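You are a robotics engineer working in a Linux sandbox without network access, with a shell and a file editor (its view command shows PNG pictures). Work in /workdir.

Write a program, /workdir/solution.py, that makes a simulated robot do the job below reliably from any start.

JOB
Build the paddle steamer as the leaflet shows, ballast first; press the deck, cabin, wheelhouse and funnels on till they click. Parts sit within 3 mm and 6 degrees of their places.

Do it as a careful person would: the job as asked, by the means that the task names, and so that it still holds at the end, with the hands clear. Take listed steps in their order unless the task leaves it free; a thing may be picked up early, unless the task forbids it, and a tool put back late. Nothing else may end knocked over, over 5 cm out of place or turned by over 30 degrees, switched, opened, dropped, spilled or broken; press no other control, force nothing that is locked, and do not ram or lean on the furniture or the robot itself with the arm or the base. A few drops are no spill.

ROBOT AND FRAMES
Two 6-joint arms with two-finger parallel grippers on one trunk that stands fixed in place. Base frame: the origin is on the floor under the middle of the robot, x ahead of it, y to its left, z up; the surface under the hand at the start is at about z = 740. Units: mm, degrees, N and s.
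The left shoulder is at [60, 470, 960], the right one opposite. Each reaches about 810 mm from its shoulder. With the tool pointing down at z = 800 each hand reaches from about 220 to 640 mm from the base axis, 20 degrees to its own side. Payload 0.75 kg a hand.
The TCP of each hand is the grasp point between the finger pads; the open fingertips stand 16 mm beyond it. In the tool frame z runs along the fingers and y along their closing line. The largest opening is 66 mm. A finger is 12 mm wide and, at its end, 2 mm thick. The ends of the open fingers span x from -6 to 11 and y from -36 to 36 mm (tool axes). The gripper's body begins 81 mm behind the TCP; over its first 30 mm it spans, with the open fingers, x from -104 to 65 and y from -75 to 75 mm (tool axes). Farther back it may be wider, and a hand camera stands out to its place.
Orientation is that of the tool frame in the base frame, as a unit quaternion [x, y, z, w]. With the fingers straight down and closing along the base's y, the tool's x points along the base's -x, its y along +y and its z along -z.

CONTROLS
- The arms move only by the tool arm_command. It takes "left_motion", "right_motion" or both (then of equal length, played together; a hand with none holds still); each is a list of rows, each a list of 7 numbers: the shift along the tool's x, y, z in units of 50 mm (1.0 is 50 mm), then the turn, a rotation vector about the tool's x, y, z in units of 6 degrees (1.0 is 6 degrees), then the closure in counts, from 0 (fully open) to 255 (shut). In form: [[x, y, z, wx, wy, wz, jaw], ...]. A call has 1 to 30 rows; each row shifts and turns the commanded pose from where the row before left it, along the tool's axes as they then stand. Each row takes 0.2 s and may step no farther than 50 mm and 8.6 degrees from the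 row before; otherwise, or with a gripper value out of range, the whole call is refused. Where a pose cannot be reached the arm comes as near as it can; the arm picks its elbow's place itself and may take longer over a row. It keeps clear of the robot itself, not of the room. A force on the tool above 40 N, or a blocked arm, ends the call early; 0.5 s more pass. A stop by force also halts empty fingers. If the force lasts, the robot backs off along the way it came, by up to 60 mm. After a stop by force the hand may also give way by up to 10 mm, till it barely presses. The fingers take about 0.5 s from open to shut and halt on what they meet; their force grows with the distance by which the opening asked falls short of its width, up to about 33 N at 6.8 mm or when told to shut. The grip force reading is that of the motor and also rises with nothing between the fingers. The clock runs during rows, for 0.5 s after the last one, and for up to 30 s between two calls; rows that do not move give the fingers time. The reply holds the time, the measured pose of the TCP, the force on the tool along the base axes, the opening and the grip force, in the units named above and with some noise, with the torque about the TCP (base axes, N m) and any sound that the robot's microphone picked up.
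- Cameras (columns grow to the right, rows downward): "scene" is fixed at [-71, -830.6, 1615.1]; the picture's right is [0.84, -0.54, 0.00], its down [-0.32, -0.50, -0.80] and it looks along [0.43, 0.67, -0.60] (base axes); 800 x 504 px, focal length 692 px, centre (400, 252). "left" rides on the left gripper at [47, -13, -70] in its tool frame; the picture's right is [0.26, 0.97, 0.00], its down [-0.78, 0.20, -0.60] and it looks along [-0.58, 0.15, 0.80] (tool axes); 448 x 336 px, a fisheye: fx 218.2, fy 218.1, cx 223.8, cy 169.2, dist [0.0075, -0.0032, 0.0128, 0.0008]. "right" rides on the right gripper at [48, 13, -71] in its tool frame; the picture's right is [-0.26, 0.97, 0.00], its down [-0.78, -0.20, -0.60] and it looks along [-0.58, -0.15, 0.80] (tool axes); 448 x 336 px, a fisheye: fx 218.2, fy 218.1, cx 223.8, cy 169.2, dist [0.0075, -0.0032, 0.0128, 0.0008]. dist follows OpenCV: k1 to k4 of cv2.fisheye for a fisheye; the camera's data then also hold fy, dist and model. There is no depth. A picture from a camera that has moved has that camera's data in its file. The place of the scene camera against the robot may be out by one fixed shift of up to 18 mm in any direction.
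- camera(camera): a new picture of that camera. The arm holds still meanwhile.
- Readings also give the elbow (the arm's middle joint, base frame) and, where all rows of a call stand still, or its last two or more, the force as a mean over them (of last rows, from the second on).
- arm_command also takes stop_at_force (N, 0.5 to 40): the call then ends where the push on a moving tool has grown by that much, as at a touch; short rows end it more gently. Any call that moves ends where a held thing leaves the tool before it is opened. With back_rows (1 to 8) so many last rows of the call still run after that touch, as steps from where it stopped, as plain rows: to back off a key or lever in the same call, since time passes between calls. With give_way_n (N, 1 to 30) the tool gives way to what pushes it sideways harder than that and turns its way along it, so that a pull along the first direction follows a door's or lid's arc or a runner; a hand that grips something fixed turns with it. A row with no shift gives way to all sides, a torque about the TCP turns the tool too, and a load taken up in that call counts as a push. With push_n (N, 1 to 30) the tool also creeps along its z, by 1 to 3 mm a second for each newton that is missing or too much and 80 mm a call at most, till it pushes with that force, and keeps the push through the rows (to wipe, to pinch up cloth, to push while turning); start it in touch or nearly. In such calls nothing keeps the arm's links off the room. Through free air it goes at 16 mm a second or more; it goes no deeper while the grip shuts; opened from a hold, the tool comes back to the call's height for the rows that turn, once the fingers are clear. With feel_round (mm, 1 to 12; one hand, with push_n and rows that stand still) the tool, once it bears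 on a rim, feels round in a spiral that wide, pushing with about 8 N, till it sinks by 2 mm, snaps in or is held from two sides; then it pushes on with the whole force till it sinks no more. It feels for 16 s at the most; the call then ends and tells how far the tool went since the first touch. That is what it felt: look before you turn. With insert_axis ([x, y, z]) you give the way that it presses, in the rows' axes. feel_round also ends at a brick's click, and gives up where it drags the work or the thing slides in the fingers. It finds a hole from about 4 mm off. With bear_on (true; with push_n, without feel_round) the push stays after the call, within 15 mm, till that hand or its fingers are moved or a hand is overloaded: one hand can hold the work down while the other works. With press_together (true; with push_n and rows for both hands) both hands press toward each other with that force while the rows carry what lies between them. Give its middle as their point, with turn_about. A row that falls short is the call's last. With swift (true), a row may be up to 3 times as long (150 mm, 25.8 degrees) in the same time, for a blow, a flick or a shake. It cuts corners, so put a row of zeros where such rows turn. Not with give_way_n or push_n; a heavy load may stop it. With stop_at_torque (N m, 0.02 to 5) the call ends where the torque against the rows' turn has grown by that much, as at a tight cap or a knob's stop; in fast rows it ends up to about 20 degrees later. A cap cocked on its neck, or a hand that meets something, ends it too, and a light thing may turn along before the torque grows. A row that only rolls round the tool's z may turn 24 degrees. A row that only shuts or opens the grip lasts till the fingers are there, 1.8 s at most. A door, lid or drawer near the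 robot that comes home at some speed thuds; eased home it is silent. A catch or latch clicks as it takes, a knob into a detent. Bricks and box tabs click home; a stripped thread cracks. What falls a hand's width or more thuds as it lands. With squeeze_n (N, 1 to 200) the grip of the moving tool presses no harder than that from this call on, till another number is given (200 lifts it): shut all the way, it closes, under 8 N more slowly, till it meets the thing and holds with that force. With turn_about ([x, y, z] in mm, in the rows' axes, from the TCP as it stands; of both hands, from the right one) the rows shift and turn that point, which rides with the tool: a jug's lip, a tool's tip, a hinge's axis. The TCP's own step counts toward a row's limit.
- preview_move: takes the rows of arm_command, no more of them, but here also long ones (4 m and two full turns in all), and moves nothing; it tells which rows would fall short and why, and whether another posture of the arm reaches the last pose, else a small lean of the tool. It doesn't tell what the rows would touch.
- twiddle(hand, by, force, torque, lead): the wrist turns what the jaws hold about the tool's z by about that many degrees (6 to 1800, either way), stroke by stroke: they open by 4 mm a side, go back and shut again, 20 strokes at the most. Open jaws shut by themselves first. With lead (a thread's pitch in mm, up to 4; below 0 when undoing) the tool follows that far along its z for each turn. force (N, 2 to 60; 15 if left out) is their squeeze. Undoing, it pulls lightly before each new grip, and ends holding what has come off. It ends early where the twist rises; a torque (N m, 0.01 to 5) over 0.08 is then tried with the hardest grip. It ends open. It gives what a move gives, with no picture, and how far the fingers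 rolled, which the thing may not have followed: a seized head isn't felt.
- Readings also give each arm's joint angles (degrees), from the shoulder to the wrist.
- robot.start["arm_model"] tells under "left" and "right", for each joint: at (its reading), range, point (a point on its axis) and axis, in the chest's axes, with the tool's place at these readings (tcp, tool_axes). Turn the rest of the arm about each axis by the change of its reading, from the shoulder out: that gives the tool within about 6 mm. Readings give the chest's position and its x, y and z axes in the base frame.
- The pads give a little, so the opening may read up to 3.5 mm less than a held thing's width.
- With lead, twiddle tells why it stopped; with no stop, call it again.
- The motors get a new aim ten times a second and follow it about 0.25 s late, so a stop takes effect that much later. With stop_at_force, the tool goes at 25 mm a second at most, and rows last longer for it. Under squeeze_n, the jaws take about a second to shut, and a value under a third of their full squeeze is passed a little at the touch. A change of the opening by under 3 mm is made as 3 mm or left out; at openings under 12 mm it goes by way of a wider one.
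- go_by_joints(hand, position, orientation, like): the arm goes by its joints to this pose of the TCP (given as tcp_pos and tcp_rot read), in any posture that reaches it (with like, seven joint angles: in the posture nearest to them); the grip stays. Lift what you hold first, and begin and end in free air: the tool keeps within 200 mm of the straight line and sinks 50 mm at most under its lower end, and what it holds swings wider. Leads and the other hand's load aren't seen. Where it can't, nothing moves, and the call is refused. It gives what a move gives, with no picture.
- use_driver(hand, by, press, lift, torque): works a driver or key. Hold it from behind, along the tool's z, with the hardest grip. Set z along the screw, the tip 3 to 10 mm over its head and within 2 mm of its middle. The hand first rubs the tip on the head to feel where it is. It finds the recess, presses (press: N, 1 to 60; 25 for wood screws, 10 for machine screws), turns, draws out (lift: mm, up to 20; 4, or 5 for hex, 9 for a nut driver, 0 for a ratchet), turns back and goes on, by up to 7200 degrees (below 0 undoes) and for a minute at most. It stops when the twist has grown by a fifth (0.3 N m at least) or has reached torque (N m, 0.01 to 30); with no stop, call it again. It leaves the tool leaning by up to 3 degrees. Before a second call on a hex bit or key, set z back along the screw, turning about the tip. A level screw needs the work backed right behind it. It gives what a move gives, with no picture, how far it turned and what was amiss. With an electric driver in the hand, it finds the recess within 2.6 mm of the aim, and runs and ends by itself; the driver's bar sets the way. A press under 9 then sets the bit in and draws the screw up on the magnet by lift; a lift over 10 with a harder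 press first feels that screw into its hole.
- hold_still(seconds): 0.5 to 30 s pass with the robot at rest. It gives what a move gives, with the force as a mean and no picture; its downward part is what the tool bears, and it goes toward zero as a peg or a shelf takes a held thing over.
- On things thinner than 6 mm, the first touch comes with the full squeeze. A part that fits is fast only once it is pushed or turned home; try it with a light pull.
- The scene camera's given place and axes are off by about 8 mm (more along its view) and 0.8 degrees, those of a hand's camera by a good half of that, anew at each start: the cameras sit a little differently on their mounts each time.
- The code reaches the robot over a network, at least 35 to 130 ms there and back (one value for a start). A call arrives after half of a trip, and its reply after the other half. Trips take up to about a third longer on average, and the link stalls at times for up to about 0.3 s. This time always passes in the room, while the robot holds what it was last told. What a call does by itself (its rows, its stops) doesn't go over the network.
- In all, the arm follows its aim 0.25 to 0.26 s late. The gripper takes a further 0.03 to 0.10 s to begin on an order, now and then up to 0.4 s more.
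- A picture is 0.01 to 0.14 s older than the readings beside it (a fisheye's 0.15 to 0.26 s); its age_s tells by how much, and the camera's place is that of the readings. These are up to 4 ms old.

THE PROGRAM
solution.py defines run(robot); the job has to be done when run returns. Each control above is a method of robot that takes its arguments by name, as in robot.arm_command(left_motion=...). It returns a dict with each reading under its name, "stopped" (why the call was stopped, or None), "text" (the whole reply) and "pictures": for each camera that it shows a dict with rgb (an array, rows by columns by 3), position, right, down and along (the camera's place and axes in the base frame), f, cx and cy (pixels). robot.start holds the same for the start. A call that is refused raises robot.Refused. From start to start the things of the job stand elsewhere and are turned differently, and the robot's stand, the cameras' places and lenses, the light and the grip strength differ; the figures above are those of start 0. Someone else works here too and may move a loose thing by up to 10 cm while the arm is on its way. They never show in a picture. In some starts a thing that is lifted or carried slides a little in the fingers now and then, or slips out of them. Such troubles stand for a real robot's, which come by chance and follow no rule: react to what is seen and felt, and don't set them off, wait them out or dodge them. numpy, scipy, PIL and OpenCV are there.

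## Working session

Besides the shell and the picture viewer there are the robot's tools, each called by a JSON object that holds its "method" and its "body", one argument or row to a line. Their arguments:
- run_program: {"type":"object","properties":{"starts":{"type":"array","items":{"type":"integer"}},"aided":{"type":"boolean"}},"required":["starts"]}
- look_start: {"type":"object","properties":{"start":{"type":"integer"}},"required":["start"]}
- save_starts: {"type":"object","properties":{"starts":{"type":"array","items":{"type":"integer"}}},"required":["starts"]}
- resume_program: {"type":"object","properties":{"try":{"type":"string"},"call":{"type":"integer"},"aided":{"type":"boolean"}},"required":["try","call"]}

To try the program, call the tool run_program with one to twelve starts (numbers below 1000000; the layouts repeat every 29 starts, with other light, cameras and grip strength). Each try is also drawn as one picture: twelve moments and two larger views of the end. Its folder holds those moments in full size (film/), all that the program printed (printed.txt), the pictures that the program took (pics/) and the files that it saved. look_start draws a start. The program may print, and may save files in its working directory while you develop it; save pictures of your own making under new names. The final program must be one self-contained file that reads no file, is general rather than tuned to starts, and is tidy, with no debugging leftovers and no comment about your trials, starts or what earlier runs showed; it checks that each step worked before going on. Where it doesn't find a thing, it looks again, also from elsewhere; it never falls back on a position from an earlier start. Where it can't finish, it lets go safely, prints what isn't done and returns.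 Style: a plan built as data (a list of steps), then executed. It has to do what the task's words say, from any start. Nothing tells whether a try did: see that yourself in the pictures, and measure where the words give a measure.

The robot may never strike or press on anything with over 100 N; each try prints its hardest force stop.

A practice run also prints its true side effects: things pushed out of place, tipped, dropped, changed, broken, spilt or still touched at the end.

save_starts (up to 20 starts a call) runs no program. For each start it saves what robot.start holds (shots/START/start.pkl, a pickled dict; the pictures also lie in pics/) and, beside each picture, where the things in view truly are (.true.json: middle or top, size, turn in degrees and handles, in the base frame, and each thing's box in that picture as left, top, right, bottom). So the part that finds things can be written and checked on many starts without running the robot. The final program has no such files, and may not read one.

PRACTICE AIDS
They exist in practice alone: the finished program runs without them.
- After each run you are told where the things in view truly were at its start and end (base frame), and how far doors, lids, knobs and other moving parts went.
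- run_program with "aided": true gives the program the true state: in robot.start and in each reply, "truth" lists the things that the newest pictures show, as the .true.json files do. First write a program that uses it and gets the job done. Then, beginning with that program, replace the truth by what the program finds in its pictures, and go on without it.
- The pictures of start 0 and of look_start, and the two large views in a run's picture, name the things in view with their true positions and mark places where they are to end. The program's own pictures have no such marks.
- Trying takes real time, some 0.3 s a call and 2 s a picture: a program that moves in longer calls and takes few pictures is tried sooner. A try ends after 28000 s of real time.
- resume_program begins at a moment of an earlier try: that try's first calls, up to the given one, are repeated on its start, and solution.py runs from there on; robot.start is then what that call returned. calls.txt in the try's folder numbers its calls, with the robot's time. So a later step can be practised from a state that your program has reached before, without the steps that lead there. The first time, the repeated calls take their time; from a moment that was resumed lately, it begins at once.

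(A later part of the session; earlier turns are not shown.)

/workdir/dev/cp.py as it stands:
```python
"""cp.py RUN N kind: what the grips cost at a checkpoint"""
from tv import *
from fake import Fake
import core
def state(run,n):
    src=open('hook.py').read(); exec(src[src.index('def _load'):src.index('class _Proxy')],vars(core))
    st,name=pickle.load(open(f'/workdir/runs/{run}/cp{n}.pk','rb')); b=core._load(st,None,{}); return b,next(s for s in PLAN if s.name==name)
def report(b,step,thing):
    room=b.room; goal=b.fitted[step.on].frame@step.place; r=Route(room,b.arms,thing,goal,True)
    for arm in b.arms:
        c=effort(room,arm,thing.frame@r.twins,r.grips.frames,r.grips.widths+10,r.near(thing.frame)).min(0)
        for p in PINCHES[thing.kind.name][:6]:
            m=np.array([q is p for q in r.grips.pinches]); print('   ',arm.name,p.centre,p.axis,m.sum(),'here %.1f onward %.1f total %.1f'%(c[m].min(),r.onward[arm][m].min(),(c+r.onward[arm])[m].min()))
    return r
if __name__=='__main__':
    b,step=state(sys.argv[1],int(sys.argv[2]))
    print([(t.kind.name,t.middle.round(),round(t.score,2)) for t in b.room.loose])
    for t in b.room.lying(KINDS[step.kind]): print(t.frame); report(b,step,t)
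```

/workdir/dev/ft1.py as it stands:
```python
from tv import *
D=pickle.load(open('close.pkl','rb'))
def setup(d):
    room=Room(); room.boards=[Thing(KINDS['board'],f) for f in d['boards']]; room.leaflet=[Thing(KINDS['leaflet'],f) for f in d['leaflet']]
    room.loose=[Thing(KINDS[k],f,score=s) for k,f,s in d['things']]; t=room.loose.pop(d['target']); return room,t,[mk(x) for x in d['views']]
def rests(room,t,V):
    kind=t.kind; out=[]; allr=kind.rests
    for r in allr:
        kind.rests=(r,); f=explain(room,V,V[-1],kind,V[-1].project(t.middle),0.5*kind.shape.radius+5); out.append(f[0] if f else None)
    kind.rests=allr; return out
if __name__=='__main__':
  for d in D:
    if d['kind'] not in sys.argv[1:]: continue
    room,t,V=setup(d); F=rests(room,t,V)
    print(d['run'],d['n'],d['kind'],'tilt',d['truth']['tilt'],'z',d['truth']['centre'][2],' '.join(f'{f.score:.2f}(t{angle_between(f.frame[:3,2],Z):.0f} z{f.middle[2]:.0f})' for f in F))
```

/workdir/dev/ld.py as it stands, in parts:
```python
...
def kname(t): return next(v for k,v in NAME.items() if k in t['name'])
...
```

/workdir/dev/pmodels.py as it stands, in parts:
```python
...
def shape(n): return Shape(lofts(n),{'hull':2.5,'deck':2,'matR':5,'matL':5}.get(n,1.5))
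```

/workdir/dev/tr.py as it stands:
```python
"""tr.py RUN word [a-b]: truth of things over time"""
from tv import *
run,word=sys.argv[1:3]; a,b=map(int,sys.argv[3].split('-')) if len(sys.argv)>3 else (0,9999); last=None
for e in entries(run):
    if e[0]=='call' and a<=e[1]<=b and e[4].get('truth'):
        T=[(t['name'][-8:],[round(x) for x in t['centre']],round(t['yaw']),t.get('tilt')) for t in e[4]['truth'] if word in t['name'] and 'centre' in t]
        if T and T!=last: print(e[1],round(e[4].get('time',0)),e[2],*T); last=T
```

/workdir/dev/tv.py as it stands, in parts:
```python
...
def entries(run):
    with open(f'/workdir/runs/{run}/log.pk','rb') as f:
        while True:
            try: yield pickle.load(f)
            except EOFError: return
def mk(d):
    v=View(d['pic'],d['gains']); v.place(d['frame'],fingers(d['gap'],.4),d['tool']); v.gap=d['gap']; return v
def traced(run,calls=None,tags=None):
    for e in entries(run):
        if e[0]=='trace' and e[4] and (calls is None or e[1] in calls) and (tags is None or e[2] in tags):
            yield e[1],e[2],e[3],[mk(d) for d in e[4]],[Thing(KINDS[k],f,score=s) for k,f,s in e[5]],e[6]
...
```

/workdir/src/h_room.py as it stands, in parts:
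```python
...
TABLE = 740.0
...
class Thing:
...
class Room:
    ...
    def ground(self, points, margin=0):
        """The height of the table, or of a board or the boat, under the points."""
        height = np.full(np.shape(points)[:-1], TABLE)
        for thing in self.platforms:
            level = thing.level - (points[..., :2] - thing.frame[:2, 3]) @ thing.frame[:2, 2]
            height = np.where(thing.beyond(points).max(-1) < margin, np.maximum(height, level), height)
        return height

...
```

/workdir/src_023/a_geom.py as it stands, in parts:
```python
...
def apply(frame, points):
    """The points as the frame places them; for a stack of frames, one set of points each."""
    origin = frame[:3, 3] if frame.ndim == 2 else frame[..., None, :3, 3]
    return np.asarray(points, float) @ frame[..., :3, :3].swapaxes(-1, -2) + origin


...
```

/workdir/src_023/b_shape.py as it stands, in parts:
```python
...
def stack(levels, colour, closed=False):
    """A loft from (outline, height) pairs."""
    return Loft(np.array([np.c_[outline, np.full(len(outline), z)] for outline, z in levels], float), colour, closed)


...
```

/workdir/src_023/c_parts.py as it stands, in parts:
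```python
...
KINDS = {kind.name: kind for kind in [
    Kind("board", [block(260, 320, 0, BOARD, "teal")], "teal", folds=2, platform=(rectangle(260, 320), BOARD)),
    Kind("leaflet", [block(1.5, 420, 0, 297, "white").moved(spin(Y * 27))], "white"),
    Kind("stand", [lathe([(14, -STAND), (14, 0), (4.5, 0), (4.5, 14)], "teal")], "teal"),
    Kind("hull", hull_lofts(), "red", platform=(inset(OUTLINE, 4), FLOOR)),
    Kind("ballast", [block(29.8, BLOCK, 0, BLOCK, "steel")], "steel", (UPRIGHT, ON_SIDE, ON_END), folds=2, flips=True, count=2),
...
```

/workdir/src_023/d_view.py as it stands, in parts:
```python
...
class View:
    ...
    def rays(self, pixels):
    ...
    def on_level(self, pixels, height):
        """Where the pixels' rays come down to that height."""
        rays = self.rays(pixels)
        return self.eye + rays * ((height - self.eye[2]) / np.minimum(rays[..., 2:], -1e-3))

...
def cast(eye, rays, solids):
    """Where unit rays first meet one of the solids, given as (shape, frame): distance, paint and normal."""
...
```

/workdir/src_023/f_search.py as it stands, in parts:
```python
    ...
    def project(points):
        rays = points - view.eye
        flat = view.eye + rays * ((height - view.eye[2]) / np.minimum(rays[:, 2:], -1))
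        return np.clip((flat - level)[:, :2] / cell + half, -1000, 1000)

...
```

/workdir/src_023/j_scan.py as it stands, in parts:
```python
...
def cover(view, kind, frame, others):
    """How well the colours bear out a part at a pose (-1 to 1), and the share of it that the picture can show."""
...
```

```bash
cd /workdir/dev; export OMP_NUM_THREADS=1 OPENBLAS_NUM_THREADS=1; python tr.py 024_start36 "r funnel" | tail -22; grep -A100 "== fore funnel" ../runs/024_start36/trace.txt | grep -v "boat  q" | cut -c1-190 | head -60; grep -h calibrated ../runs/024*/trace.txt
```

```text
1 1 go_by_joints ('r funnel', [633, -286, 758], -100, 90)
364 749 arm_command ('r funnel', [633, -286, 758], 169, 90)
365 751 arm_command ('r funnel', [630, -285, 758], 168, 90)
392 796 arm_command ('r funnel', [630, -285, 758], 169, 90)
487 973 arm_command ('r funnel', [631, -285, 758], 169, 90)
488 975 arm_command ('r funnel', [630, -286, 785], 168, 90)
489 981 arm_command ('r funnel', [274, -457, 777], -150, 90)
492 984 arm_command ('r funnel', [275, -456, 757], -149, 90)
493 986 arm_command ('r funnel', [275, -456, 750], -149, 90)
495 988 arm_command ('r funnel', [275, -455, 750], -150, 90)
554 1098s == fore funnel cpu[122.68]
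559 1109s find funnel score[0.74]
563 1119s seek funnel 
566 1123s seek funnel 
569 1128s seek funnel 
572 1134s seek funnel 
575 1141s seek funnel 
578 1146s seek funnel 
583 1161s seek funnel 
588 1171s seek funnel 
591 1176s seek funnel 
594 1181s seek funnel 
597 1186s seek funnel 
600 1191s seek funnel 
603 1195s seek funnel 
612 1213s find funnel score[0.72]
615 1219s seek funnel 
618 1224s seek funnel 
621 1230s seek funnel 
624 1236s seek funnel 
627 1242s seek funnel 
630 1247s seek funnel 
634 1256s seek funnel 
639 1266s seek funnel 
642 1271s seek funnel 
645 1276s seek funnel 
648 1281s seek funnel 
651 1286s seek funnel 
654 1292s seek funnel 
662 1306s find funnel score[0.67]
665 1313s seek funnel 
668 1317s seek funnel 
671 1324s seek funnel 
674 1329s seek funnel 
677 1335s seek funnel 
680 1340s seek funnel 
684 1349s seek funnel 
689 1359s seek funnel 
692 1364s seek funnel 
695 1368s seek funnel 
698 1374s seek funnel 
701 1378s seek funnel 
704 1382s seek funnel 
75 146s calibrated  n[8] worst[8.27] offsets[0.7 0.0 -0.2 -0.4 -0.0 -2.5 -0.6 -0.0 -0.3 1.7 -1.0 1.0]
75 146s calibrated  n[32] worst[5.19] offsets[0.6 -0.1 0.0 -0.3 -0.0 -2.5 -0.5 -0.2 0.1 1.4 -1.0 1.4]
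74 147s calibrated  n[8] worst[10.34] offsets[2.9 -0.4 0.0 -6.1 0.9 -0.9 0.0 0.1 -0.3 -0.3 -0.7 2.1]
74 147s calibrated  n[31] worst[5.15] offsets[2.9 -0.5 0.1 -6.0 0.9 -0.1 0.1 0.1 -0.3 -0.5 -0.9 3.2]
75 148s calibrated  n[8] worst[9.40] offsets[0.4 -0.1 0.2 0.1 2.6 0.6 1.0 0.3 -0.7 -1.8 1.2 1.8]
75 148s calibrated  n[30] worst[4.65] offsets[0.6 -0.0 -0.1 0.0 2.6 0.1 1.0 0.4 -0.8 -2.2 1.1 1.2]
73 146s calibrated  n[8] worst[9.31] offsets[0.9 -0.2 -0.3 -3.3 -1.3 2.2 -0.1 0.1 -0.1 -1.5 -0.1 -0.6]
73 146s calibrated  n[31] worst[5.18] offsets[1.0 -0.0 -0.7 -3.2 -1.2 2.4 -0.1 0.4 -0.8 -2.0 0.2 -0.0]
77 162s calibrated  n[8] worst[22.90] offsets[0.1 -0.0 -0.6 -2.9 -1.2 0.3 1.0 0.1 0.0 -5.5 1.3 -2.2]
110 241s calibrated  n[8] worst[19.25] offsets[0.3 -0.3 -0.1 -3.0 -1.3 0.5 0.9 0.1 0.1 -4.9 0.8 -2.9]
141 310s calibrated  n[8] worst[22.70] offsets[0.0 -0.2 -0.5 -2.8 -1.3 0.5 0.6 0.0 0.3 -4.8 0.7 -2.4]
141 310s calibrated  n[67] worst[6.59] offsets[0.3 0.1 -0.8 -2.8 -1.2 0.8 0.7 0.1 0.1 -5.0 0.8 -2.5]
73 148s calibrated  n[8] worst[15.01] offsets[0.8 -0.1 -0.5 -1.7 -0.5 -3.5 0.5 0.3 -0.3 -1.8 -2.0 0.5]
107 233s calibrated  n[8] worst[12.42] offsets[0.6 -0.1 -0.5 -1.7 -0.4 -3.1 0.7 0.3 -0.5 -2.2 -1.6 1.3]
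107 233s calibrated  n[47] worst[6.97] offsets[0.9 0.2 -0.9 -1.7 -0.4 -3.0 0.5 0.7 -1.1 -2.3 -1.5 1.0]
74 150s calibrated  n[8] worst[7.50] offsets[-1.1 0.3 -0.2 3.6 0.3 -1.6 0.6 -0.0 -0.1 -1.4 -0.5 0.5]
74 150s calibrated  n[28] worst[6.65] offsets[-1.0 0.8 -1.3 3.9 1.0 -1.2 0.5 0.1 -0.3 -1.6 -0.5 0.9]
74 147s calibrated  n[8] worst[8.70] offsets[0.0 -0.2 0.0 0.6 1.8 1.2 0.7 0.1 -0.5 -1.0 1.0 -0.8]
74 147s calibrated  n[30] worst[6.07] offsets[0.3 0.0 -0.4 0.6 1.9 1.4 0.7 0.5 -1.2 -1.4 1.0 -0.4]
```

```bash
cd /workdir/dev; export OMP_NUM_THREADS=1 OPENBLAS_NUM_THREADS=1; grep -A30 "== aft funnel" ../runs/024_start36/trace.txt | grep -v "boat  q" | cut -c1-190 | head -16; python tv.py 024_start36 559,612,662 p
```

```text
472 938s == aft funnel cpu[108.79]
480 960s find funnel score[1.61 1.42]
483 968s last funnel score[1.62] moved[-0.9 -0.2 -0.8 0.2 -0.0 -0.0] cost[9.21] tilt[22.50]
487 973s grip funnel gap[18.50] width[20] miss[0.2 0.4 -1.2 -0.6 0.1 -0.1] shut[-0.2 -0.5 0.1 0.1 -0.0 -0.0]
490 981s held funnel best[0] q[1.4 1.4 1.4 1.3 1.2 1.2] change[-0.1 -0.1 0.6 -0.0 0.3 0.1] grip[] plumb[0.4 -0.0 0.9]
490 981s put funnel tilt[22.75] at[268.5 -440.1 750.0]
493 986s down  miss[-0.9 -0.3 -1.2 -0.0 -0.1 0.2]
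496 990s == aft funnel cpu[112.90]
501 999s find funnel score[1.42 0.72]
507 1012s find funnel score[1.53 0.72]
511 1024s last funnel score[1.44] moved[0.8 2.3 0.3 -0.0 0.0 -0.1] cost[7.35] tilt[37.56]
515 1030s grip funnel gap[18.80] width[20] miss[1.7 0.0 0.4 0.1 0.2 -0.1] shut[-1.0 -0.8 -0.3 0.4 -0.4 0.4]
519 1041s held funnel best[0] q[1.4 1.4 1.4 1.4 1.1 1.1] change[-0.7 -0.1 -0.2 -0.1 0.4 0.1] grip[] plumb[-0.6 -0.0 0.8]
519 1041s put funnel tilt[53.10] at[400.0 -180.0 740.0]
522 1046s down  miss[0.9 0.3 0.3 0.1 -0.3 -0.1]
525 1050s == aft funnel cpu[117.92]
```

View /workdir/v/m.png

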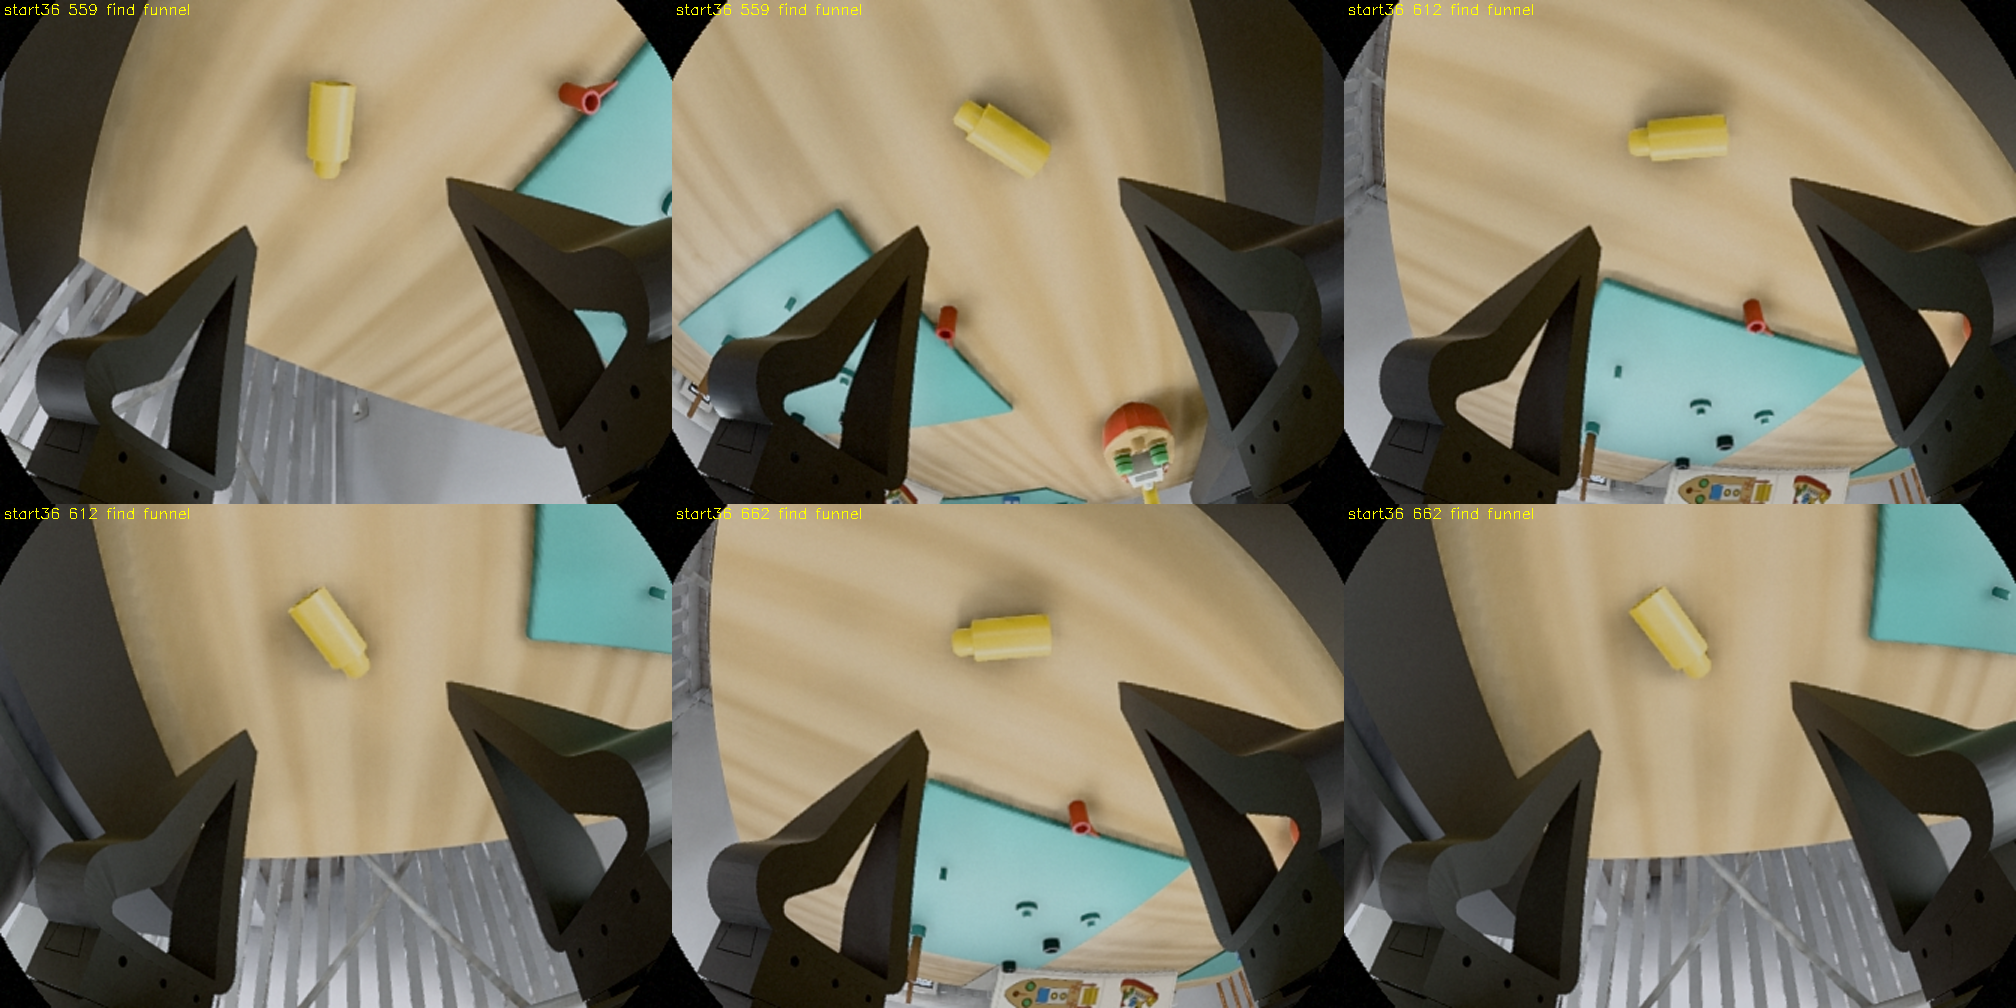

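```bash
cd /workdir; cat src/d_view.py
```

```text
# ---------------------------------------------------------------- pictures and edge fitting


# The ranges of hue, saturation and value in which each paint shows.
PAINTS = {
    "red": ((-25, 15), (0.25, 2), (0.08, 2)),
    "flag": ((-25, 27), (0.27, 2), (0.08, 2)),
    "orange": ((14, 35), (0.52, 2), (0.3, 2)),
    "brown": ((13, 52), (0.36, 2), (0.1, 0.5)),
    "tan": ((27, 54), (0.12, 0.85), (0.15, 2)),
    "yellow": ((42.5, 75), (0.6, 2), (0.15, 2)),
    "glare": ((50, 75), (0.33, 2), (0.6, 2)),
    "green": ((80, 163), (0.22, 2), (0.12, 2)),
    "teal": ((164, 195), (0.25, 2), (0.1, 2)),
    "blue": ((194, 232), (0.34, 2), (0.12, 2)),
    "pane": (None, (-1, 0.6), (0.2, 2)),
    "hoop": (None, (-1, 2), (-1, 0.33)),
    "glass": ((140, 225), (0.12, 2), (0.08, 2)),
    "white": (None, (-1, 0.25), (0.3, 2)),
    "steel": (None, (-1, 0.2), (0.2, 2)),
    "sky": ((203, 262), (-1, 0.38), (0.2, 2)),
    "black": (None, (-1, 2), (-1, 0.2)),
    "slate": (None, (-1, 0.4), (-1, 0.47)),
    "finger": (None, (-1, 2), (-1, 0.3)),
}
SHEEN = {"yellow": "glare", "steel": "sky", "black": "slate", "brown": "orange"}     # how a paint can look in the light


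def gloss(paints, normals):
    """Steel and black show their own colour only where they face up; elsewhere they mirror what they stand on."""
    return np.where(np.isin(paints, ("steel", "black")) & (normals[:, 2] < 0.7), "mirror", paints)


def camera_pose(picture):
    axes = np.array([picture["right"], picture["down"], picture["along"]]).T
    return pose(picture["position"], Rotation.from_matrix(axes).as_matrix())


class View:
    """One picture with its lens, and the camera's pose in the room (x right, y down, z along)."""

    def __init__(self, picture, gains=1):
        self.raw = picture["rgb"]
        self.develop(gains)
        self.fingers = []
        self.focal = np.array([picture["f"], picture.get("fy", picture["f"])])
        self.centre = np.array([picture["cx"], picture["cy"]])
        self.fisheye = picture.get("dist")
        self.frame = np.eye(4)
        self.size = np.array(self.rgb.shape[1::-1])
        self.open = np.ones(self.rgb.shape[:2], np.float32)     # where no finger is in the way

    def develop(self, gains):
        """Corrects the colours, and the exposure so that the table's wood is always equally bright."""
        rgb = np.ascontiguousarray(self.raw * gains, np.float32)
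        hue, saturation, value = cv2.split(cv2.cvtColor(cv2.GaussianBlur(rgb, (3, 3), 0.7) / 255, cv2.COLOR_RGB2HSV))
        wood = value[(abs(hue - 40) < 10) & (abs(saturation - 0.35) < 0.2) & (value > 0.25)]
        exposure = 0.68 / float(np.median(wood)) if len(wood) > 5000 else 1
        self.rgb, self.hsv, self.maps = rgb * exposure, (hue, saturation, value * exposure), {}

    @property
    def eye(self):
        return self.frame[:3, 3]

    def place(self, frame, shape, tool):
        """Sets the camera's pose, and the shape and pose of the fingers before it."""
        self.frame, self.fingers = frame, [(shape, tool)]
        share = np.linspace(0, 1, 6)[:, None, None, None]
        borders = shape.quads + (np.roll(shape.quads, -1, 1) - shape.quads) * share
        self.open = self.shows(np.indices(self.size).T, 1).astype(np.float32, order="C")
        self.open[-36:] = 0
        for border in self.project(apply(tool, borders.transpose(1, 2, 0, 3).reshape(len(shape.quads), -1, 3))):
            cv2.fillPoly(self.open, [np.round(border).astype(np.int32)], 0)
        self.open = cv2.erode(self.open, np.ones((3, 3)))

    def like(self, paint):
        """For each pixel, how well it matches the paint (0 to 1)."""
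        if paint == "buoy" and paint not in self.maps:
            near = cv2.dilate(self.like("orange"), np.ones((21, 21)))
            both = np.maximum(self.like("orange"), self.like("white") * near)
            self.maps[paint] = cv2.morphologyEx(both, cv2.MORPH_CLOSE, np.ones((4, 4)))
        if paint not in self.maps:
            hues, *ranges = PAINTS[paint]
            inside = [np.minimum(c - low, high - c) / 0.1 for c, (low, high) in zip(self.hsv[1:], ranges)]
            if hues:
                inside.append(((hues[1] - hues[0]) / 2 - abs((self.hsv[0] - sum(hues) / 2 + 180) % 360 - 180)) / 6)
            self.maps[paint] = np.clip(0.5 + np.min(inside, 0), self.like(SHEEN[paint]) if paint in SHEEN else 0, 1)
        return self.maps[paint]

    def crispness(self):
        """For each pixel, how sharp a change of colour runs through it (0 to 1)."""
        if "crisp" not in self.maps:
            self.maps["crisp"] = np.linalg.norm(grain(np.log(self.rgb + 25), 0.07), axis=2)
        return self.maps["crisp"]

    def likeness(self, pixels, paints):
        """How well each row of pixels matches its own paint."""
        result = np.zeros(pixels.shape[:-1])
        for paint in set(paints) - {"", "mirror"}:
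            result[paints == paint] = sample(self.like(paint), pixels[paints == paint])
        return result

    def _stretch(self, angle):
        return 1 + np.polyval([*self.fisheye[::-1], 0], angle * angle)

    def project(self, points):
        local = (points - self.eye) @ self.frame[:3, :3]
        if self.fisheye is None:
            scale = 1 / np.maximum(local[..., 2], 1e-3)
        else:
            off_axis = np.hypot(local[..., 0], local[..., 1]) + 1e-9
            angle = np.arctan2(off_axis, local[..., 2])
            scale = angle * self._stretch(np.minimum(angle, 1.3)) / off_axis
        return local[..., :2] * scale[..., None] * self.focal + self.centre

    def rays(self, pixels):
        plane = (np.asarray(pixels, float) - self.centre) / self.focal
        if self.fisheye is None:
            local = unit(np.concatenate([plane, np.ones_like(plane[..., :1])], -1))
        else:
            bent = np.linalg.norm(plane, axis=-1, keepdims=True) + 1e-9
            angle = bent
            for _ in range(5):
                angle = bent / self._stretch(angle)
            local = np.concatenate([plane / bent * np.sin(angle), np.cos(angle)], -1)
        return local @ self.frame[:3, :3].T

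    def on_level(self, pixels, height):
        """Where the pixels' rays come down to that height."""
        rays = self.rays(pixels)
        return self.eye + rays * ((height - self.eye[2]) / np.minimum(rays[..., 2:], -1e-3))

    def shows(self, pixels, margin=3):
        inside = ((pixels >= margin) & (pixels <= self.size - 1 - margin)).all(-1)
        if self.fisheye is not None:
            inside &= np.linalg.norm(pixels - self.centre, axis=-1) < self.size[0] / 2 + 8 - margin
        return inside


def sample(image, pixels):
    """The image's values at the pixels, interpolated."""
    flat = pixels.reshape(-1, 2).astype(np.float32)
    count = len(flat)
    grid = np.resize(flat if count else np.zeros((1, 2), np.float32), (count // 256 + 1, 256, 2))
    values = cv2.remap(image, grid, None, cv2.INTER_LINEAR, borderMode=cv2.BORDER_REPLICATE)
    return values.reshape(-1, *image.shape[2:])[:count].reshape(*pixels.shape[:-1], *image.shape[2:])


def cast(eye, rays, solids):
    """Where unit rays first meet one of the solids, given as (shape, frame): distance, paint and normal."""
    distance, paints, normals = np.full(len(rays), np.inf), np.full(len(rays), "", "U6"), np.zeros((len(rays), 3))
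    for shape, frame in solids:
        origin, local = apply(inverse(frame), eye), rays @ frame[:3, :3]
        reach = np.maximum(local @ (shape.middle - origin), 0)
        index = np.flatnonzero(np.linalg.norm(origin + local * reach[:, None] - shape.middle, axis=1) < shape.radius)
        if not len(index):
            continue
        depth = ((shape.quads[:, 0] - origin) * shape.normals).sum(1)
        front = np.flatnonzero(depth < 0)
        quads = shape.quads[front] - origin
        walls = np.cross(quads, np.roll(quads, -1, 1)).astype(np.float32)
        near = local[index].astype(np.float32)
        inside = near @ walls[:, 0].T <= 0
        for side in (1, 2, 3):
            inside &= near @ walls[:, side].T <= 0
        ray, face = np.nonzero(inside)
        ray, face = index[ray], front[face]
        hit = depth[face] / np.minimum((local[ray] * shape.normals[face]).sum(1), -1e-9)
        np.minimum.at(distance, ray, hit)
        first = hit == distance[ray]
        paints[ray[first]] = shape.colours[face[first]]
        normals[ray[first]] = shape.normals[face[first]] @ frame[:3, :3].T
    return distance, gloss(paints, normals), normals


class Edges:
    """Points on the visible edges of a shape, and the steps in the picture that may belong to them."""

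    def __init__(self, view, shape, frame, others=(), limit=500):
        self.view = view
        rays = unit(shape.points - apply(inverse(frame), view.eye))
        facing = -np.einsum("nij,nj->ni", shape.normals[shape.sides], rays)
        usable = np.where(shape.sharp, facing.max(1) > 0.06, (facing > 0).sum(1) == 1)
        index = np.flatnonzero(usable & view.shows(view.project(apply(frame, shape.points))))
        stride = max(1.0, len(index) / limit)
        index = index[(np.arange(int(len(index) / stride)) * stride).astype(int)]
        face = shape.sides[index, facing[index].argmax(1)]
        steps = shape.steps[index] * stride
        across = unit(np.cross(steps, rays[index]))
        across *= np.sign((across * (shape.points[index] - shape.quads[face].mean(1))).sum(1, keepdims=True))

        points = apply(frame, shape.points[index])
        beside = points + 0.2 * across @ frame[:3, :3].T - view.eye
        distance, behind, normals = cast(view.eye, unit(beside), [(shape, frame), *others, *view.fingers])
        beyond = distance - np.linalg.norm(beside, axis=1)
        own_normals = shape.normals[face] @ frame[:3, :3].T
        paints = gloss(shape.colours[face], own_normals)
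        same = behind == paints
        flush = same & (beyond < 1) & ((normals * own_normals).sum(1) > 0.95)
        keep = (beyond > -1) & ~flush
        brighter = own_normals[:, 2] - normals[:, 2]
        self.index, self.points = index[keep], shape.points[index[keep]]
        self.paints, self.behind, self.same = paints[keep], behind[keep], same[keep]
        self.brighter = np.where(same & (abs(brighter) > 0.5), np.sign(brighter), 0)[keep]

        points = points[keep]
        self.pixels = view.project(points)
        slope = (view.project(points[:, None] + 0.1 * np.eye(3)) - self.pixels[:, None]) / 0.1
        along = np.einsum("ni,nij->nj", steps[keep] @ frame[:3, :3].T, slope)
        normals = unit(along[:, ::-1] * [1, -1])
        pull = np.einsum("nij,nj->ni", slope, normals)
        sign = np.sign(((across[keep] @ frame[:3, :3].T) * pull).sum(1, keepdims=True))
        self.normals, self.pull = normals * sign, pull * sign      # outward; pixels per mm along them
        self.lengths = np.minimum(np.linalg.norm(along, axis=1), 6)

        # Edges that run close together blur into one, and tell less.
        a, b = cKDTree(self.pixels).query_pairs(5, output_type="ndarray").T
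        apart = abs(((self.pixels[a] - self.pixels[b]) * (self.normals[a] + self.normals[b]) / 2).sum(1))
        facing = (self.normals[a] * self.normals[b]).sum(1)
        apart = np.where(facing < -0.9, abs(((self.pixels[a] - self.pixels[b]) * self.normals[a]).sum(1)), apart)
        rivals = (facing < -0.9) | ((facing > 0.9) & (apart > 0.5))
        room = np.full(len(points), 5.0)
        np.minimum.at(room, np.r_[a[rivals], b[rivals]], np.tile(apart[rivals], 2))
        self.clarity = np.clip((room - 2) / 3, 0.12, 1)

    def search(self, reach, keep=4):
        """Finds the best steps along each normal: their offsets in pixels and their strengths (0 to 1)."""
        offsets = np.arange(-reach - 1.5, reach + 1.6, 0.5)
        line = self.pixels[:, None] + offsets[:, None] * self.normals[:, None]
        aside = (self.normals[:, ::-1] * [1, -1])[:, None]
        colour = sum(sample(self.view.rgb, line + k * aside) for k in (-1.2, 0, 1.2)) / 3
        change = colour[:, 3:] + colour[:, 2:-1] - colour[:, 1:-2] - colour[:, :-3]
        level = 40 + (colour[:, 3:] + colour[:, :-3]).mean(2) / 2
        steep = np.linalg.norm(change, axis=2)
        before, here, after = steep[:, :-2], steep[:, 1:-1], steep[:, 2:]
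        contrast = np.where((here >= before) & (here > after), here / level[:, 1:-1], 0)
        place = offsets[2:-3] + 0.25 + 0.25 * np.clip((after - before) / (2 * here - before - after + 1e-6), -1, 1)

        spots = self.pixels[:, None] + place[..., None] * self.normals[:, None]
        inner = self.view.likeness(spots - 1.7 * self.normals[:, None], self.paints)
        outer = self.view.likeness(spots + 1.7 * self.normals[:, None], np.where(self.behind == "mirror", "", self.paints))
        fitting = (0.1 + 0.9 * inner) * np.where(self.same[:, None], 0.2 + 0.8 * outer, 1 - 0.75 * outer)
        fitting[self.paints == "mirror"] = 0.6
        fitting[self.brighter[:, None] * change[:, 1:-1].sum(2) > 0] *= 0.1
        strengths = fitting * contrast ** 2 / (contrast ** 2 + 0.2 ** 2)
        best = np.argsort(-strengths, axis=1)[:, :keep]
        self.offsets, self.strengths = np.take_along_axis(place, best, 1), np.take_along_axis(strengths, best, 1)
        return self

    def match(self, motion, spread):
        """Shares each point, moved by so many pixels, out among its steps: the mean miss and its weight."""
        misses = self.offsets - motion[:, None]
        fits = self.strengths / (1 + (misses / spread) ** 2 / 3) ** 3
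        total = fits.sum(1)
        return (fits * misses).sum(1) / (total + 1e-9), total * self.strengths.max(1) ** 0.5 / (total + 0.2)
```

```bash
cd /workdir/dev; export OMP_NUM_THREADS=1 OPENBLAS_NUM_THREADS=1; cat > q6.py <<'EOF'
from tv import *
ims=[]
for n,tag,name,V,T,k in traced('024_start36',[480,559,612]):
    for v in V:
        t=min([t for t in T if t.kind.name=='funnel'],key=lambda t:np.linalg.norm(t.middle-v.eye)); p=v.project(t.middle).round().astype(int)
        hsv=cv2.cvtColor((v.rgb/255).astype('f4'),cv2.COLOR_RGB2HSV)
        print(n,t.score,'cover',cover(v,t.kind,t.frame,[]),'raw',np.median(v.raw[p[1]-8:p[1]+8,p[0]-8:p[0]+8].reshape(-1,3),0),'hsv',np.percentile(hsv[p[1]-8:p[1]+8,p[0]-8:p[0]+8].reshape(-1,3),[10,50,90],axis=0).T.ravel(),'wood',np.median(hsv[p[1]+35:p[1]+45,p[0]-40:p[0]+40].reshape(-1,3),0), 'rawwood',np.median(v.raw[p[1]+35:p[1]+45,p[0]-40:p[0]+40].reshape(-1,3),0))
EOF
python q6.py
```

```text
480 1.6083354240238603 cover (np.float64(0.9145007870462758), np.float64(0.998876404494382)) raw [218. 183.  40.] hsv [48.53 49.15 49.84  0.69  0.81  0.84  0.75  0.77  0.78] wood [175.96   0.52   0.49] rawwood [ 67. 137. 127.]
480 1.6083354240238603 cover (np.float64(0.8494126288909092), np.float64(0.9987593052109182)) raw [190. 159.  27.] hsv [49.14 49.77 51.07  0.82  0.85  0.88  0.71  0.79  0.83] wood [176.65   0.45   0.54] rawwood [ 71.  127.5 119. ]
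559 0.7366492303780312 cover (np.float64(0.2699489202338235), np.float64(0.9987437185929648)) raw [253. 220. 118.] hsv [45.91 46.57 47.43  0.28  0.5   0.63  0.72  0.74  0.75] wood [37.97  0.34  0.71] rawwood [243. 209. 150.]
559 0.7366492303780312 cover (np.float64(0.5381349775523622), np.float64(0.9987421383647799)) raw [211.  178.   69.5] hsv [46.98 47.53 48.41  0.53  0.65  0.85  0.63  0.72  0.73] wood [37.83  0.33  0.72] rawwood [211. 181. 132.]
612 0.7178183168086777 cover (np.float64(0.5874308575968658), np.float64(0.9986595174262735)) raw [213. 180.  68.] hsv [46.71 47.64 48.5   0.55  0.66  0.88  0.61  0.71  0.73] wood [37.99  0.34  0.71] rawwood [213. 182. 131.]
612 0.7178183168086777 cover (np.float64(0.19609129502038244), np.float64(0.9988505747126437)) raw [234. 205. 117.] hsv [45.73 46.41 47.11  0.28  0.47  0.53  0.73  0.74  0.75] wood [38.1   0.38  0.69] rawwood [219. 185. 128.]
```

```bash
cd /workdir/dev; cat ds.py; cat ft5.py; cat ld.py | head -60; ls -la *.pk* 2>/dev/null; ls /tmp/*.pk* 2>/dev/null
```

```text
"""collects close views of loose parts with their truth -> close.pkl"""
from sv import *
out=[]
for run in sorted(os.listdir('/workdir/runs')):
    if run[:3]<'016' or not os.path.exists(f'/workdir/runs/{run}/log.pk'): continue
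    truth={}; boards=None; cps=sorted(int(f[2:-3]) for f in os.listdir(f'/workdir/runs/{run}') if f.startswith('cp'))
    if not cps: continue
    st=pickle.load(open(f'/workdir/runs/{run}/cp{cps[0]}.pk','rb'))[0]
    boards=[b[3]['frame'][1] for b in st[3]['room'][3]['boards'][1]]; leaflet=[b[3]['frame'][1] for b in st[3]['room'][3]['leaflet'][1]]; recent=[]
    for e in entries(run):
        if e[0]=='call' and e[4].get('truth'): recent=recent[-1:]+[e[4]['truth']]
        if e[0]=='trace' and e[2]=='find' and len(e[4])==2 and not (run=='017_start10' and 470<e[1]<700):
            if run=='017_start10' and e[1]>700: boards=[pose([433,-351,740],turn(Z*-128))]
            V=[mk(d) for d in e[4]]; T=[Thing(KINDS[k],f,score=s) for k,f,s in e[5]]; c=[t for t in T if t.kind.name==e[3]]
            if not c: continue
            aimed=lambda p: sum(angle_between(p-v.eye,v.fingers[0][1][:3,:3]@(SIGHT*[1,1 if d['arm']=='left' else -1,1])) for v,d in zip(V,e[4]))
            t=min(c,key=lambda t:aimed(t.middle)); tt=[u for r in recent for u in r if 'centre' in u and any(k in u['name'] for k in NAME) and kname(u)==e[3] and np.linalg.norm(u['centre']-t.middle)<25]
            if tt and aimed(t.middle)<30: out.append(dict(run=run,n=e[1],kind=e[3],views=e[4],things=e[5],target=T.index(t),truth=tt[-1],boards=boards,leaflet=leaflet))
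pickle.dump(out,open('close.pkl','wb')); import collections; print(collections.Counter(o['kind'] for o in out))
"""margins between the true way of lying and the best other one"""
from ft1 import *
R={}
for d in D[int(sys.argv[1])::2]:
    if d['kind'] not in sys.argv[2:]: continue
    room,t,V=setup(d); F=[f for f in rests(room,t,V) if f]; tilt=d['truth']['tilt']
    fold=lambda a: min(a,180-a) if t.kind.flips else a
    ok=[f.score for f in F if abs(fold(angle_between(f.frame[:3,2],Z))-fold(tilt))<30]; no=[f.score for f in F if f.score not in ok]
    a,b=max(ok,default=0),max(no,default=0); R.setdefault(d['kind'],[]).append((a,a-b))
    if a-b<0.1 or a<t.kind.least+.05: print(d['run'],d['n'],d['kind'],tilt,'%.2f %.2f'%(a,b))
for k,a in R.items(): print(k,len(a),'score',np.percentile(np.array(a)[:,0],[0,10,50]),'margin',np.percentile(np.array(a)[:,1],[0,10,50]))
from core import *
from fake import Fake
def load(s,run='012'):
    L=pickle.load(open(f'/workdir/runs/{run}_start{s}/log.pkl','rb')); R=Fake(s); arms=[Arm(R,n) for n in ('left','right')]; V=[]
    for l in L:
        a=arms[l['arm']=='right']; v=View(l['pic'],a.gains); v.arm,v.read,v.gap,v.tag,v.truth=a,l['read'],l['gap'],l['tag'],l['truth']; V.append(a.placed(v))
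    return arms,V
NAME={'hull':'hull','ballast':'ballast','wheelhouse':'wheelhouse','paddle':'wheel','funnel top':'funnel top','lifebuoy':'lifebuoy','barrel':'barrel','mast':'mast','pennant':'pennant','deck':'deck','cabin':'cabin','steamer funnel':'funnel'}
def kname(t): return next(v for k,v in NAME.items() if k in t['name'])
def draw(view,items,sc=2,others=(),gamma=.8,col=(255,0,255),img=None):
    im=img if img is not None else cv2.resize((255*(view.rgb.clip(0,255)/255)**gamma).astype('u1'),None,fx=sc,fy=sc,interpolation=cv2.INTER_CUBIC)
    for sh,T in items:
        e=Edges(view,sh,T,[b for b in [*items,*others] if b[1] is not T],3000)
        for p in (e.pixels+.5)*sc-.5: cv2.circle(im,(int(round(p[0])),int(round(p[1]))),0 if sc<3 else 1,col,-1)
    return im
def zoom(v,items,centre,half,n=300,others=(),gamma=.8,text=''):
    z=unit(np.array(centre)-v.eye); r=unit(np.cross(v.frame[:3,1],z)); d=np.cross(z,r)
    dist=np.linalg.norm(np.array(centre)-v.eye)
    w=View(dict(rgb=np.zeros((n,n,3)),f=n/2/half*dist,cx=n/2,cy=n/2)); w.frame=pose(v.eye,np.c_[r,d,z]); w.fingers=v.fingers
    g=np.stack(np.meshgrid(np.arange(n),np.arange(n)),-1); uv=v.project(v.eye+w.rays(g)*100).astype('f4')
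    im=cv2.remap(v.rgb,uv,None,cv2.INTER_CUBIC); im=(255*(im.clip(0,255)/255)**gamma).astype('u1')
    for k,(sh,T) in enumerate(items):
        e=Edges(w,sh,T,[b for b in [*items,*others] if b[1] is not T],3000)
        for p in e.pixels: cv2.rectangle(im,(int(round(p[0]-.5)),int(round(p[1]-.5))),(int(round(p[0]+.5)),int(round(p[1]+.5))),(255,0,255) if k==0 else (0,255,255),-1)
    cv2.putText(im,text,(3,14),0,.45,(255,255,0)); return im
def loadcal(s):
    arms,V=load(s); C=pickle.load(open(f'cal{s}.pkl','rb')); room=Room()
    for a,(o,m,g) in zip(arms,C["arms"]): a.offsets,a.mount,a.gains=o,m,g
    [(v.arm.placed(v),v.develop(v.arm.gains)) for v in V]
    room.boards=[Thing(KINDS['board'],f) for f in C['boards']]; room.leaflet=[Thing(KINDS['leaflet'],C['leaflet'])]; room.boat=[Thing(KINDS['hull'],C['hull'])]
    return arms,V,room
-rw-r--r-- 1 agent agent   1286124 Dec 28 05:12 body.pkl
-rw-r--r-- 1 agent agent      8785 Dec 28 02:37 cal1.pkl
-rw-r--r-- 1 agent agent      8785 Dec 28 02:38 cal10.pkl
-rw-r--r-- 1 agent agent      9277 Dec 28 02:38 cal14.pkl
-rw-r--r-- 1 agent agent      9277 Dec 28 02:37 cal16.pkl
-rw-r--r-- 1 agent agent      8293 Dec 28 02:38 cal19.pkl
-rw-r--r-- 1 agent agent     10753 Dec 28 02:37 cal2.pkl
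-rw-r--r-- 1 agent agent      9277 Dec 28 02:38 cal23.pkl
-rw-r--r-- 1 agent agent     10261 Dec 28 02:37 cal8.pkl
-rw-r--r-- 1 agent agent     40107 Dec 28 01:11 cams12.pkl
-rw-r--r-- 1 agent agent     40107 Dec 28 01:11 cams18.pkl
-rw-r--r-- 1 agent agent     40107 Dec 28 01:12 cams3.pkl
-rw-r--r-- 1 agent agent 223288445 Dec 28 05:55 check.pkl
-rw-r--r-- 1 agent agent 328235837 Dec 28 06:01 close.pkl
-rw-r--r-- 1 agent agent   2843193 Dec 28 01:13 colstat.pkl
-rw-r--r-- 1 agent agent      2615 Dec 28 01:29 finger.pkl
-rw-r--r-- 1 agent agent     84402 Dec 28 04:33 h1.pkl
-rw-r--r-- 1 agent agent 151001649 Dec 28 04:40 held.pkl
-rw-r--r-- 1 agent agent     13580 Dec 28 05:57 kc_019_start17.pkl
-rw-r--r-- 1 agent agent      4237 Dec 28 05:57 kc_019_start4.pkl
-rw-r--r-- 1 agent agent     28912 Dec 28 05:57 kc_020_start32.pkl
-rw-r--r-- 1 agent agent     19378 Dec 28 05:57 kc_020_start39.pkl
-rw-r--r-- 1 agent agent     33524 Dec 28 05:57 kc_020_start41.pkl
-rw-r--r-- 1 agent agent     35895 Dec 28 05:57 kc_020_start48.pkl
-rw-r--r-- 1 agent agent    975928 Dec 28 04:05 moves.pkl
-rw-r--r-- 1 agent agent      3144 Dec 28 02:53 room1.pkl
-rw-r--r-- 1 agent agent      3144 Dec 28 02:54 room10.pkl
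-rw-r--r-- 1 agent agent      3144 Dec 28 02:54 room14.pkl
-rw-r--r-- 1 agent agent      3144 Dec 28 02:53 room16.pkl
-rw-r--r-- 1 agent agent      3144 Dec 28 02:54 room19.pkl
-rw-r--r-- 1 agent agent      3144 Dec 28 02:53 room2.pkl
-rw-r--r-- 1 agent agent      3144 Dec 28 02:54 room23.pkl
-rw-r--r-- 1 agent agent      3144 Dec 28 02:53 room8.pkl
-rw-r--r-- 1 agent agent   1188283 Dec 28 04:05 rows.pkl
-rw-r--r-- 1 agent agent    120330 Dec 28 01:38 sight12.pkl
-rw-r--r-- 1 agent agent    106201 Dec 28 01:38 sight18.pkl
-rw-r--r-- 1 agent agent    110103 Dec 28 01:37 sight3.pkl
-rw-r--r-- 1 agent agent    112072 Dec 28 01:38 sight7.pkl
```

```bash
cd /workdir/dev; export OMP_NUM_THREADS=1 OPENBLAS_NUM_THREADS=1; cat > px.py <<'EOF'
"""px.py PART: labelled pixels of all runs -> px/RUN.pk"""
from cp import *
os.makedirs('px',exist_ok=True); rng=np.random.default_rng(0)
runs=[r for r in sorted(os.listdir('/workdir/runs')) if r[:3]>='016' and r!='017_start10' and os.path.exists(f'/workdir/runs/{r}/log.pk') and not os.path.exists(f'px/{r}.pk')]
for run in runs[int(sys.argv[1])::2]:
    cps=sorted(int(f[2:-3]) for f in os.listdir(f'/workdir/runs/{run}') if f.startswith('cp'))
    if not cps: continue
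    b,_=state(run,cps[0]); room=Room(); room.boards=b.room.boards; out=[]; recent=[]; k=0
    for e in entries(run):
        if e[0]=='call' and e[4].get('truth'): recent=recent[-1:]+[e[4]['truth']]
        if e[0]=='trace' and e[2] in ('find','last','check') and e[4]:
            T=[Thing(KINDS[k],f,score=s) for k,f,s in e[5]]
            truth=[u for r in recent for u in r if 'centre' in u and any(k in u['name'] for k in NAME)]
            for d in e[4]:
                v=mk(d)
                c=[t for t in T if (t.kind.name==e[3] or e[2]=='check') and np.linalg.norm(t.middle-v.eye)<230]
                if not c: continue
                t=min(c,key=lambda t:np.linalg.norm(t.middle-v.eye))
                if e[2]!='check' and not any(kname(u)==t.kind.name and np.linalg.norm(u['centre']-t.middle)<25 for u in truth) and not (t.kind.name=='funnel' and t.score>0.9): continue
                cs=v.project(apply(t.frame,t.kind.shape.corners)); lo=np.maximum(cs.min(0)-25,0).astype(int); hi=np.minimum(cs.max(0)+25,v.size-1).astype(int)
                if (hi-lo).min()<5: continue
                g=np.stack(np.meshgrid(np.arange(lo[0],hi[0]),np.arange(lo[1],hi[1])),-1); P=g.reshape(-1,2); rays=v.rays(P)
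                dist,paints,_=cast(v.eye,rays,[t.solid]); od,_,_=cast(v.eye,rays,[u.solid for u in T if u is not t]); ok=v.open[P[:,1],P[:,0]]>0.5
                spot=v.on_level(P,TABLE+4); far=cv2.dilate((np.isfinite(dist)|np.isfinite(od)).reshape(g.shape[:2]).astype('u1'),np.ones((7,7))).ravel()==0
                lab=np.where(dist<od,paints,'').astype('U8')
                if e[2]=='find' or (e[2]=='last' and t.frame[2,3]<765):
                    inside=(spot[:,0]>200)&(spot[:,0]<690)&(abs(spot[:,1])<520)
                    lab[far&inside&(room.ground(spot,8)==TABLE)]='wood'; lab[far&(room.ground(spot,-8)>TABLE)]='board'
                hsv=np.dstack(v.hsv)
                for p in set(lab)-{'','mirror'}:
                    m=cv2.erode(((lab==p)&ok).reshape(g.shape[:2]).astype('u1'),np.ones((3,3))).ravel()>0; i=np.flatnonzero(m)
                    if len(i)>25: i=rng.choice(i,150); out.append((e[1],e[2],t.kind.name,p,hsv[P[i,1],P[i,0]],t.score))
    pickle.dump(out,open(f'px/{run}.pk','wb')); print(run,len(out),flush=True)
EOF
(python px.py 0 > /tmp/px0.log 2>&1 &  python px.py 1 > /tmp/px1.log 2>&1; wait); tail -n3 /tmp/px0.log /tmp/px1.log
```

```text
==> /tmp/px0.log <==
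024_start36 145
024_start38 242
024_start42 238

==> /tmp/px1.log <==
024_start34 218
024_start37 221
024_start40 185
```

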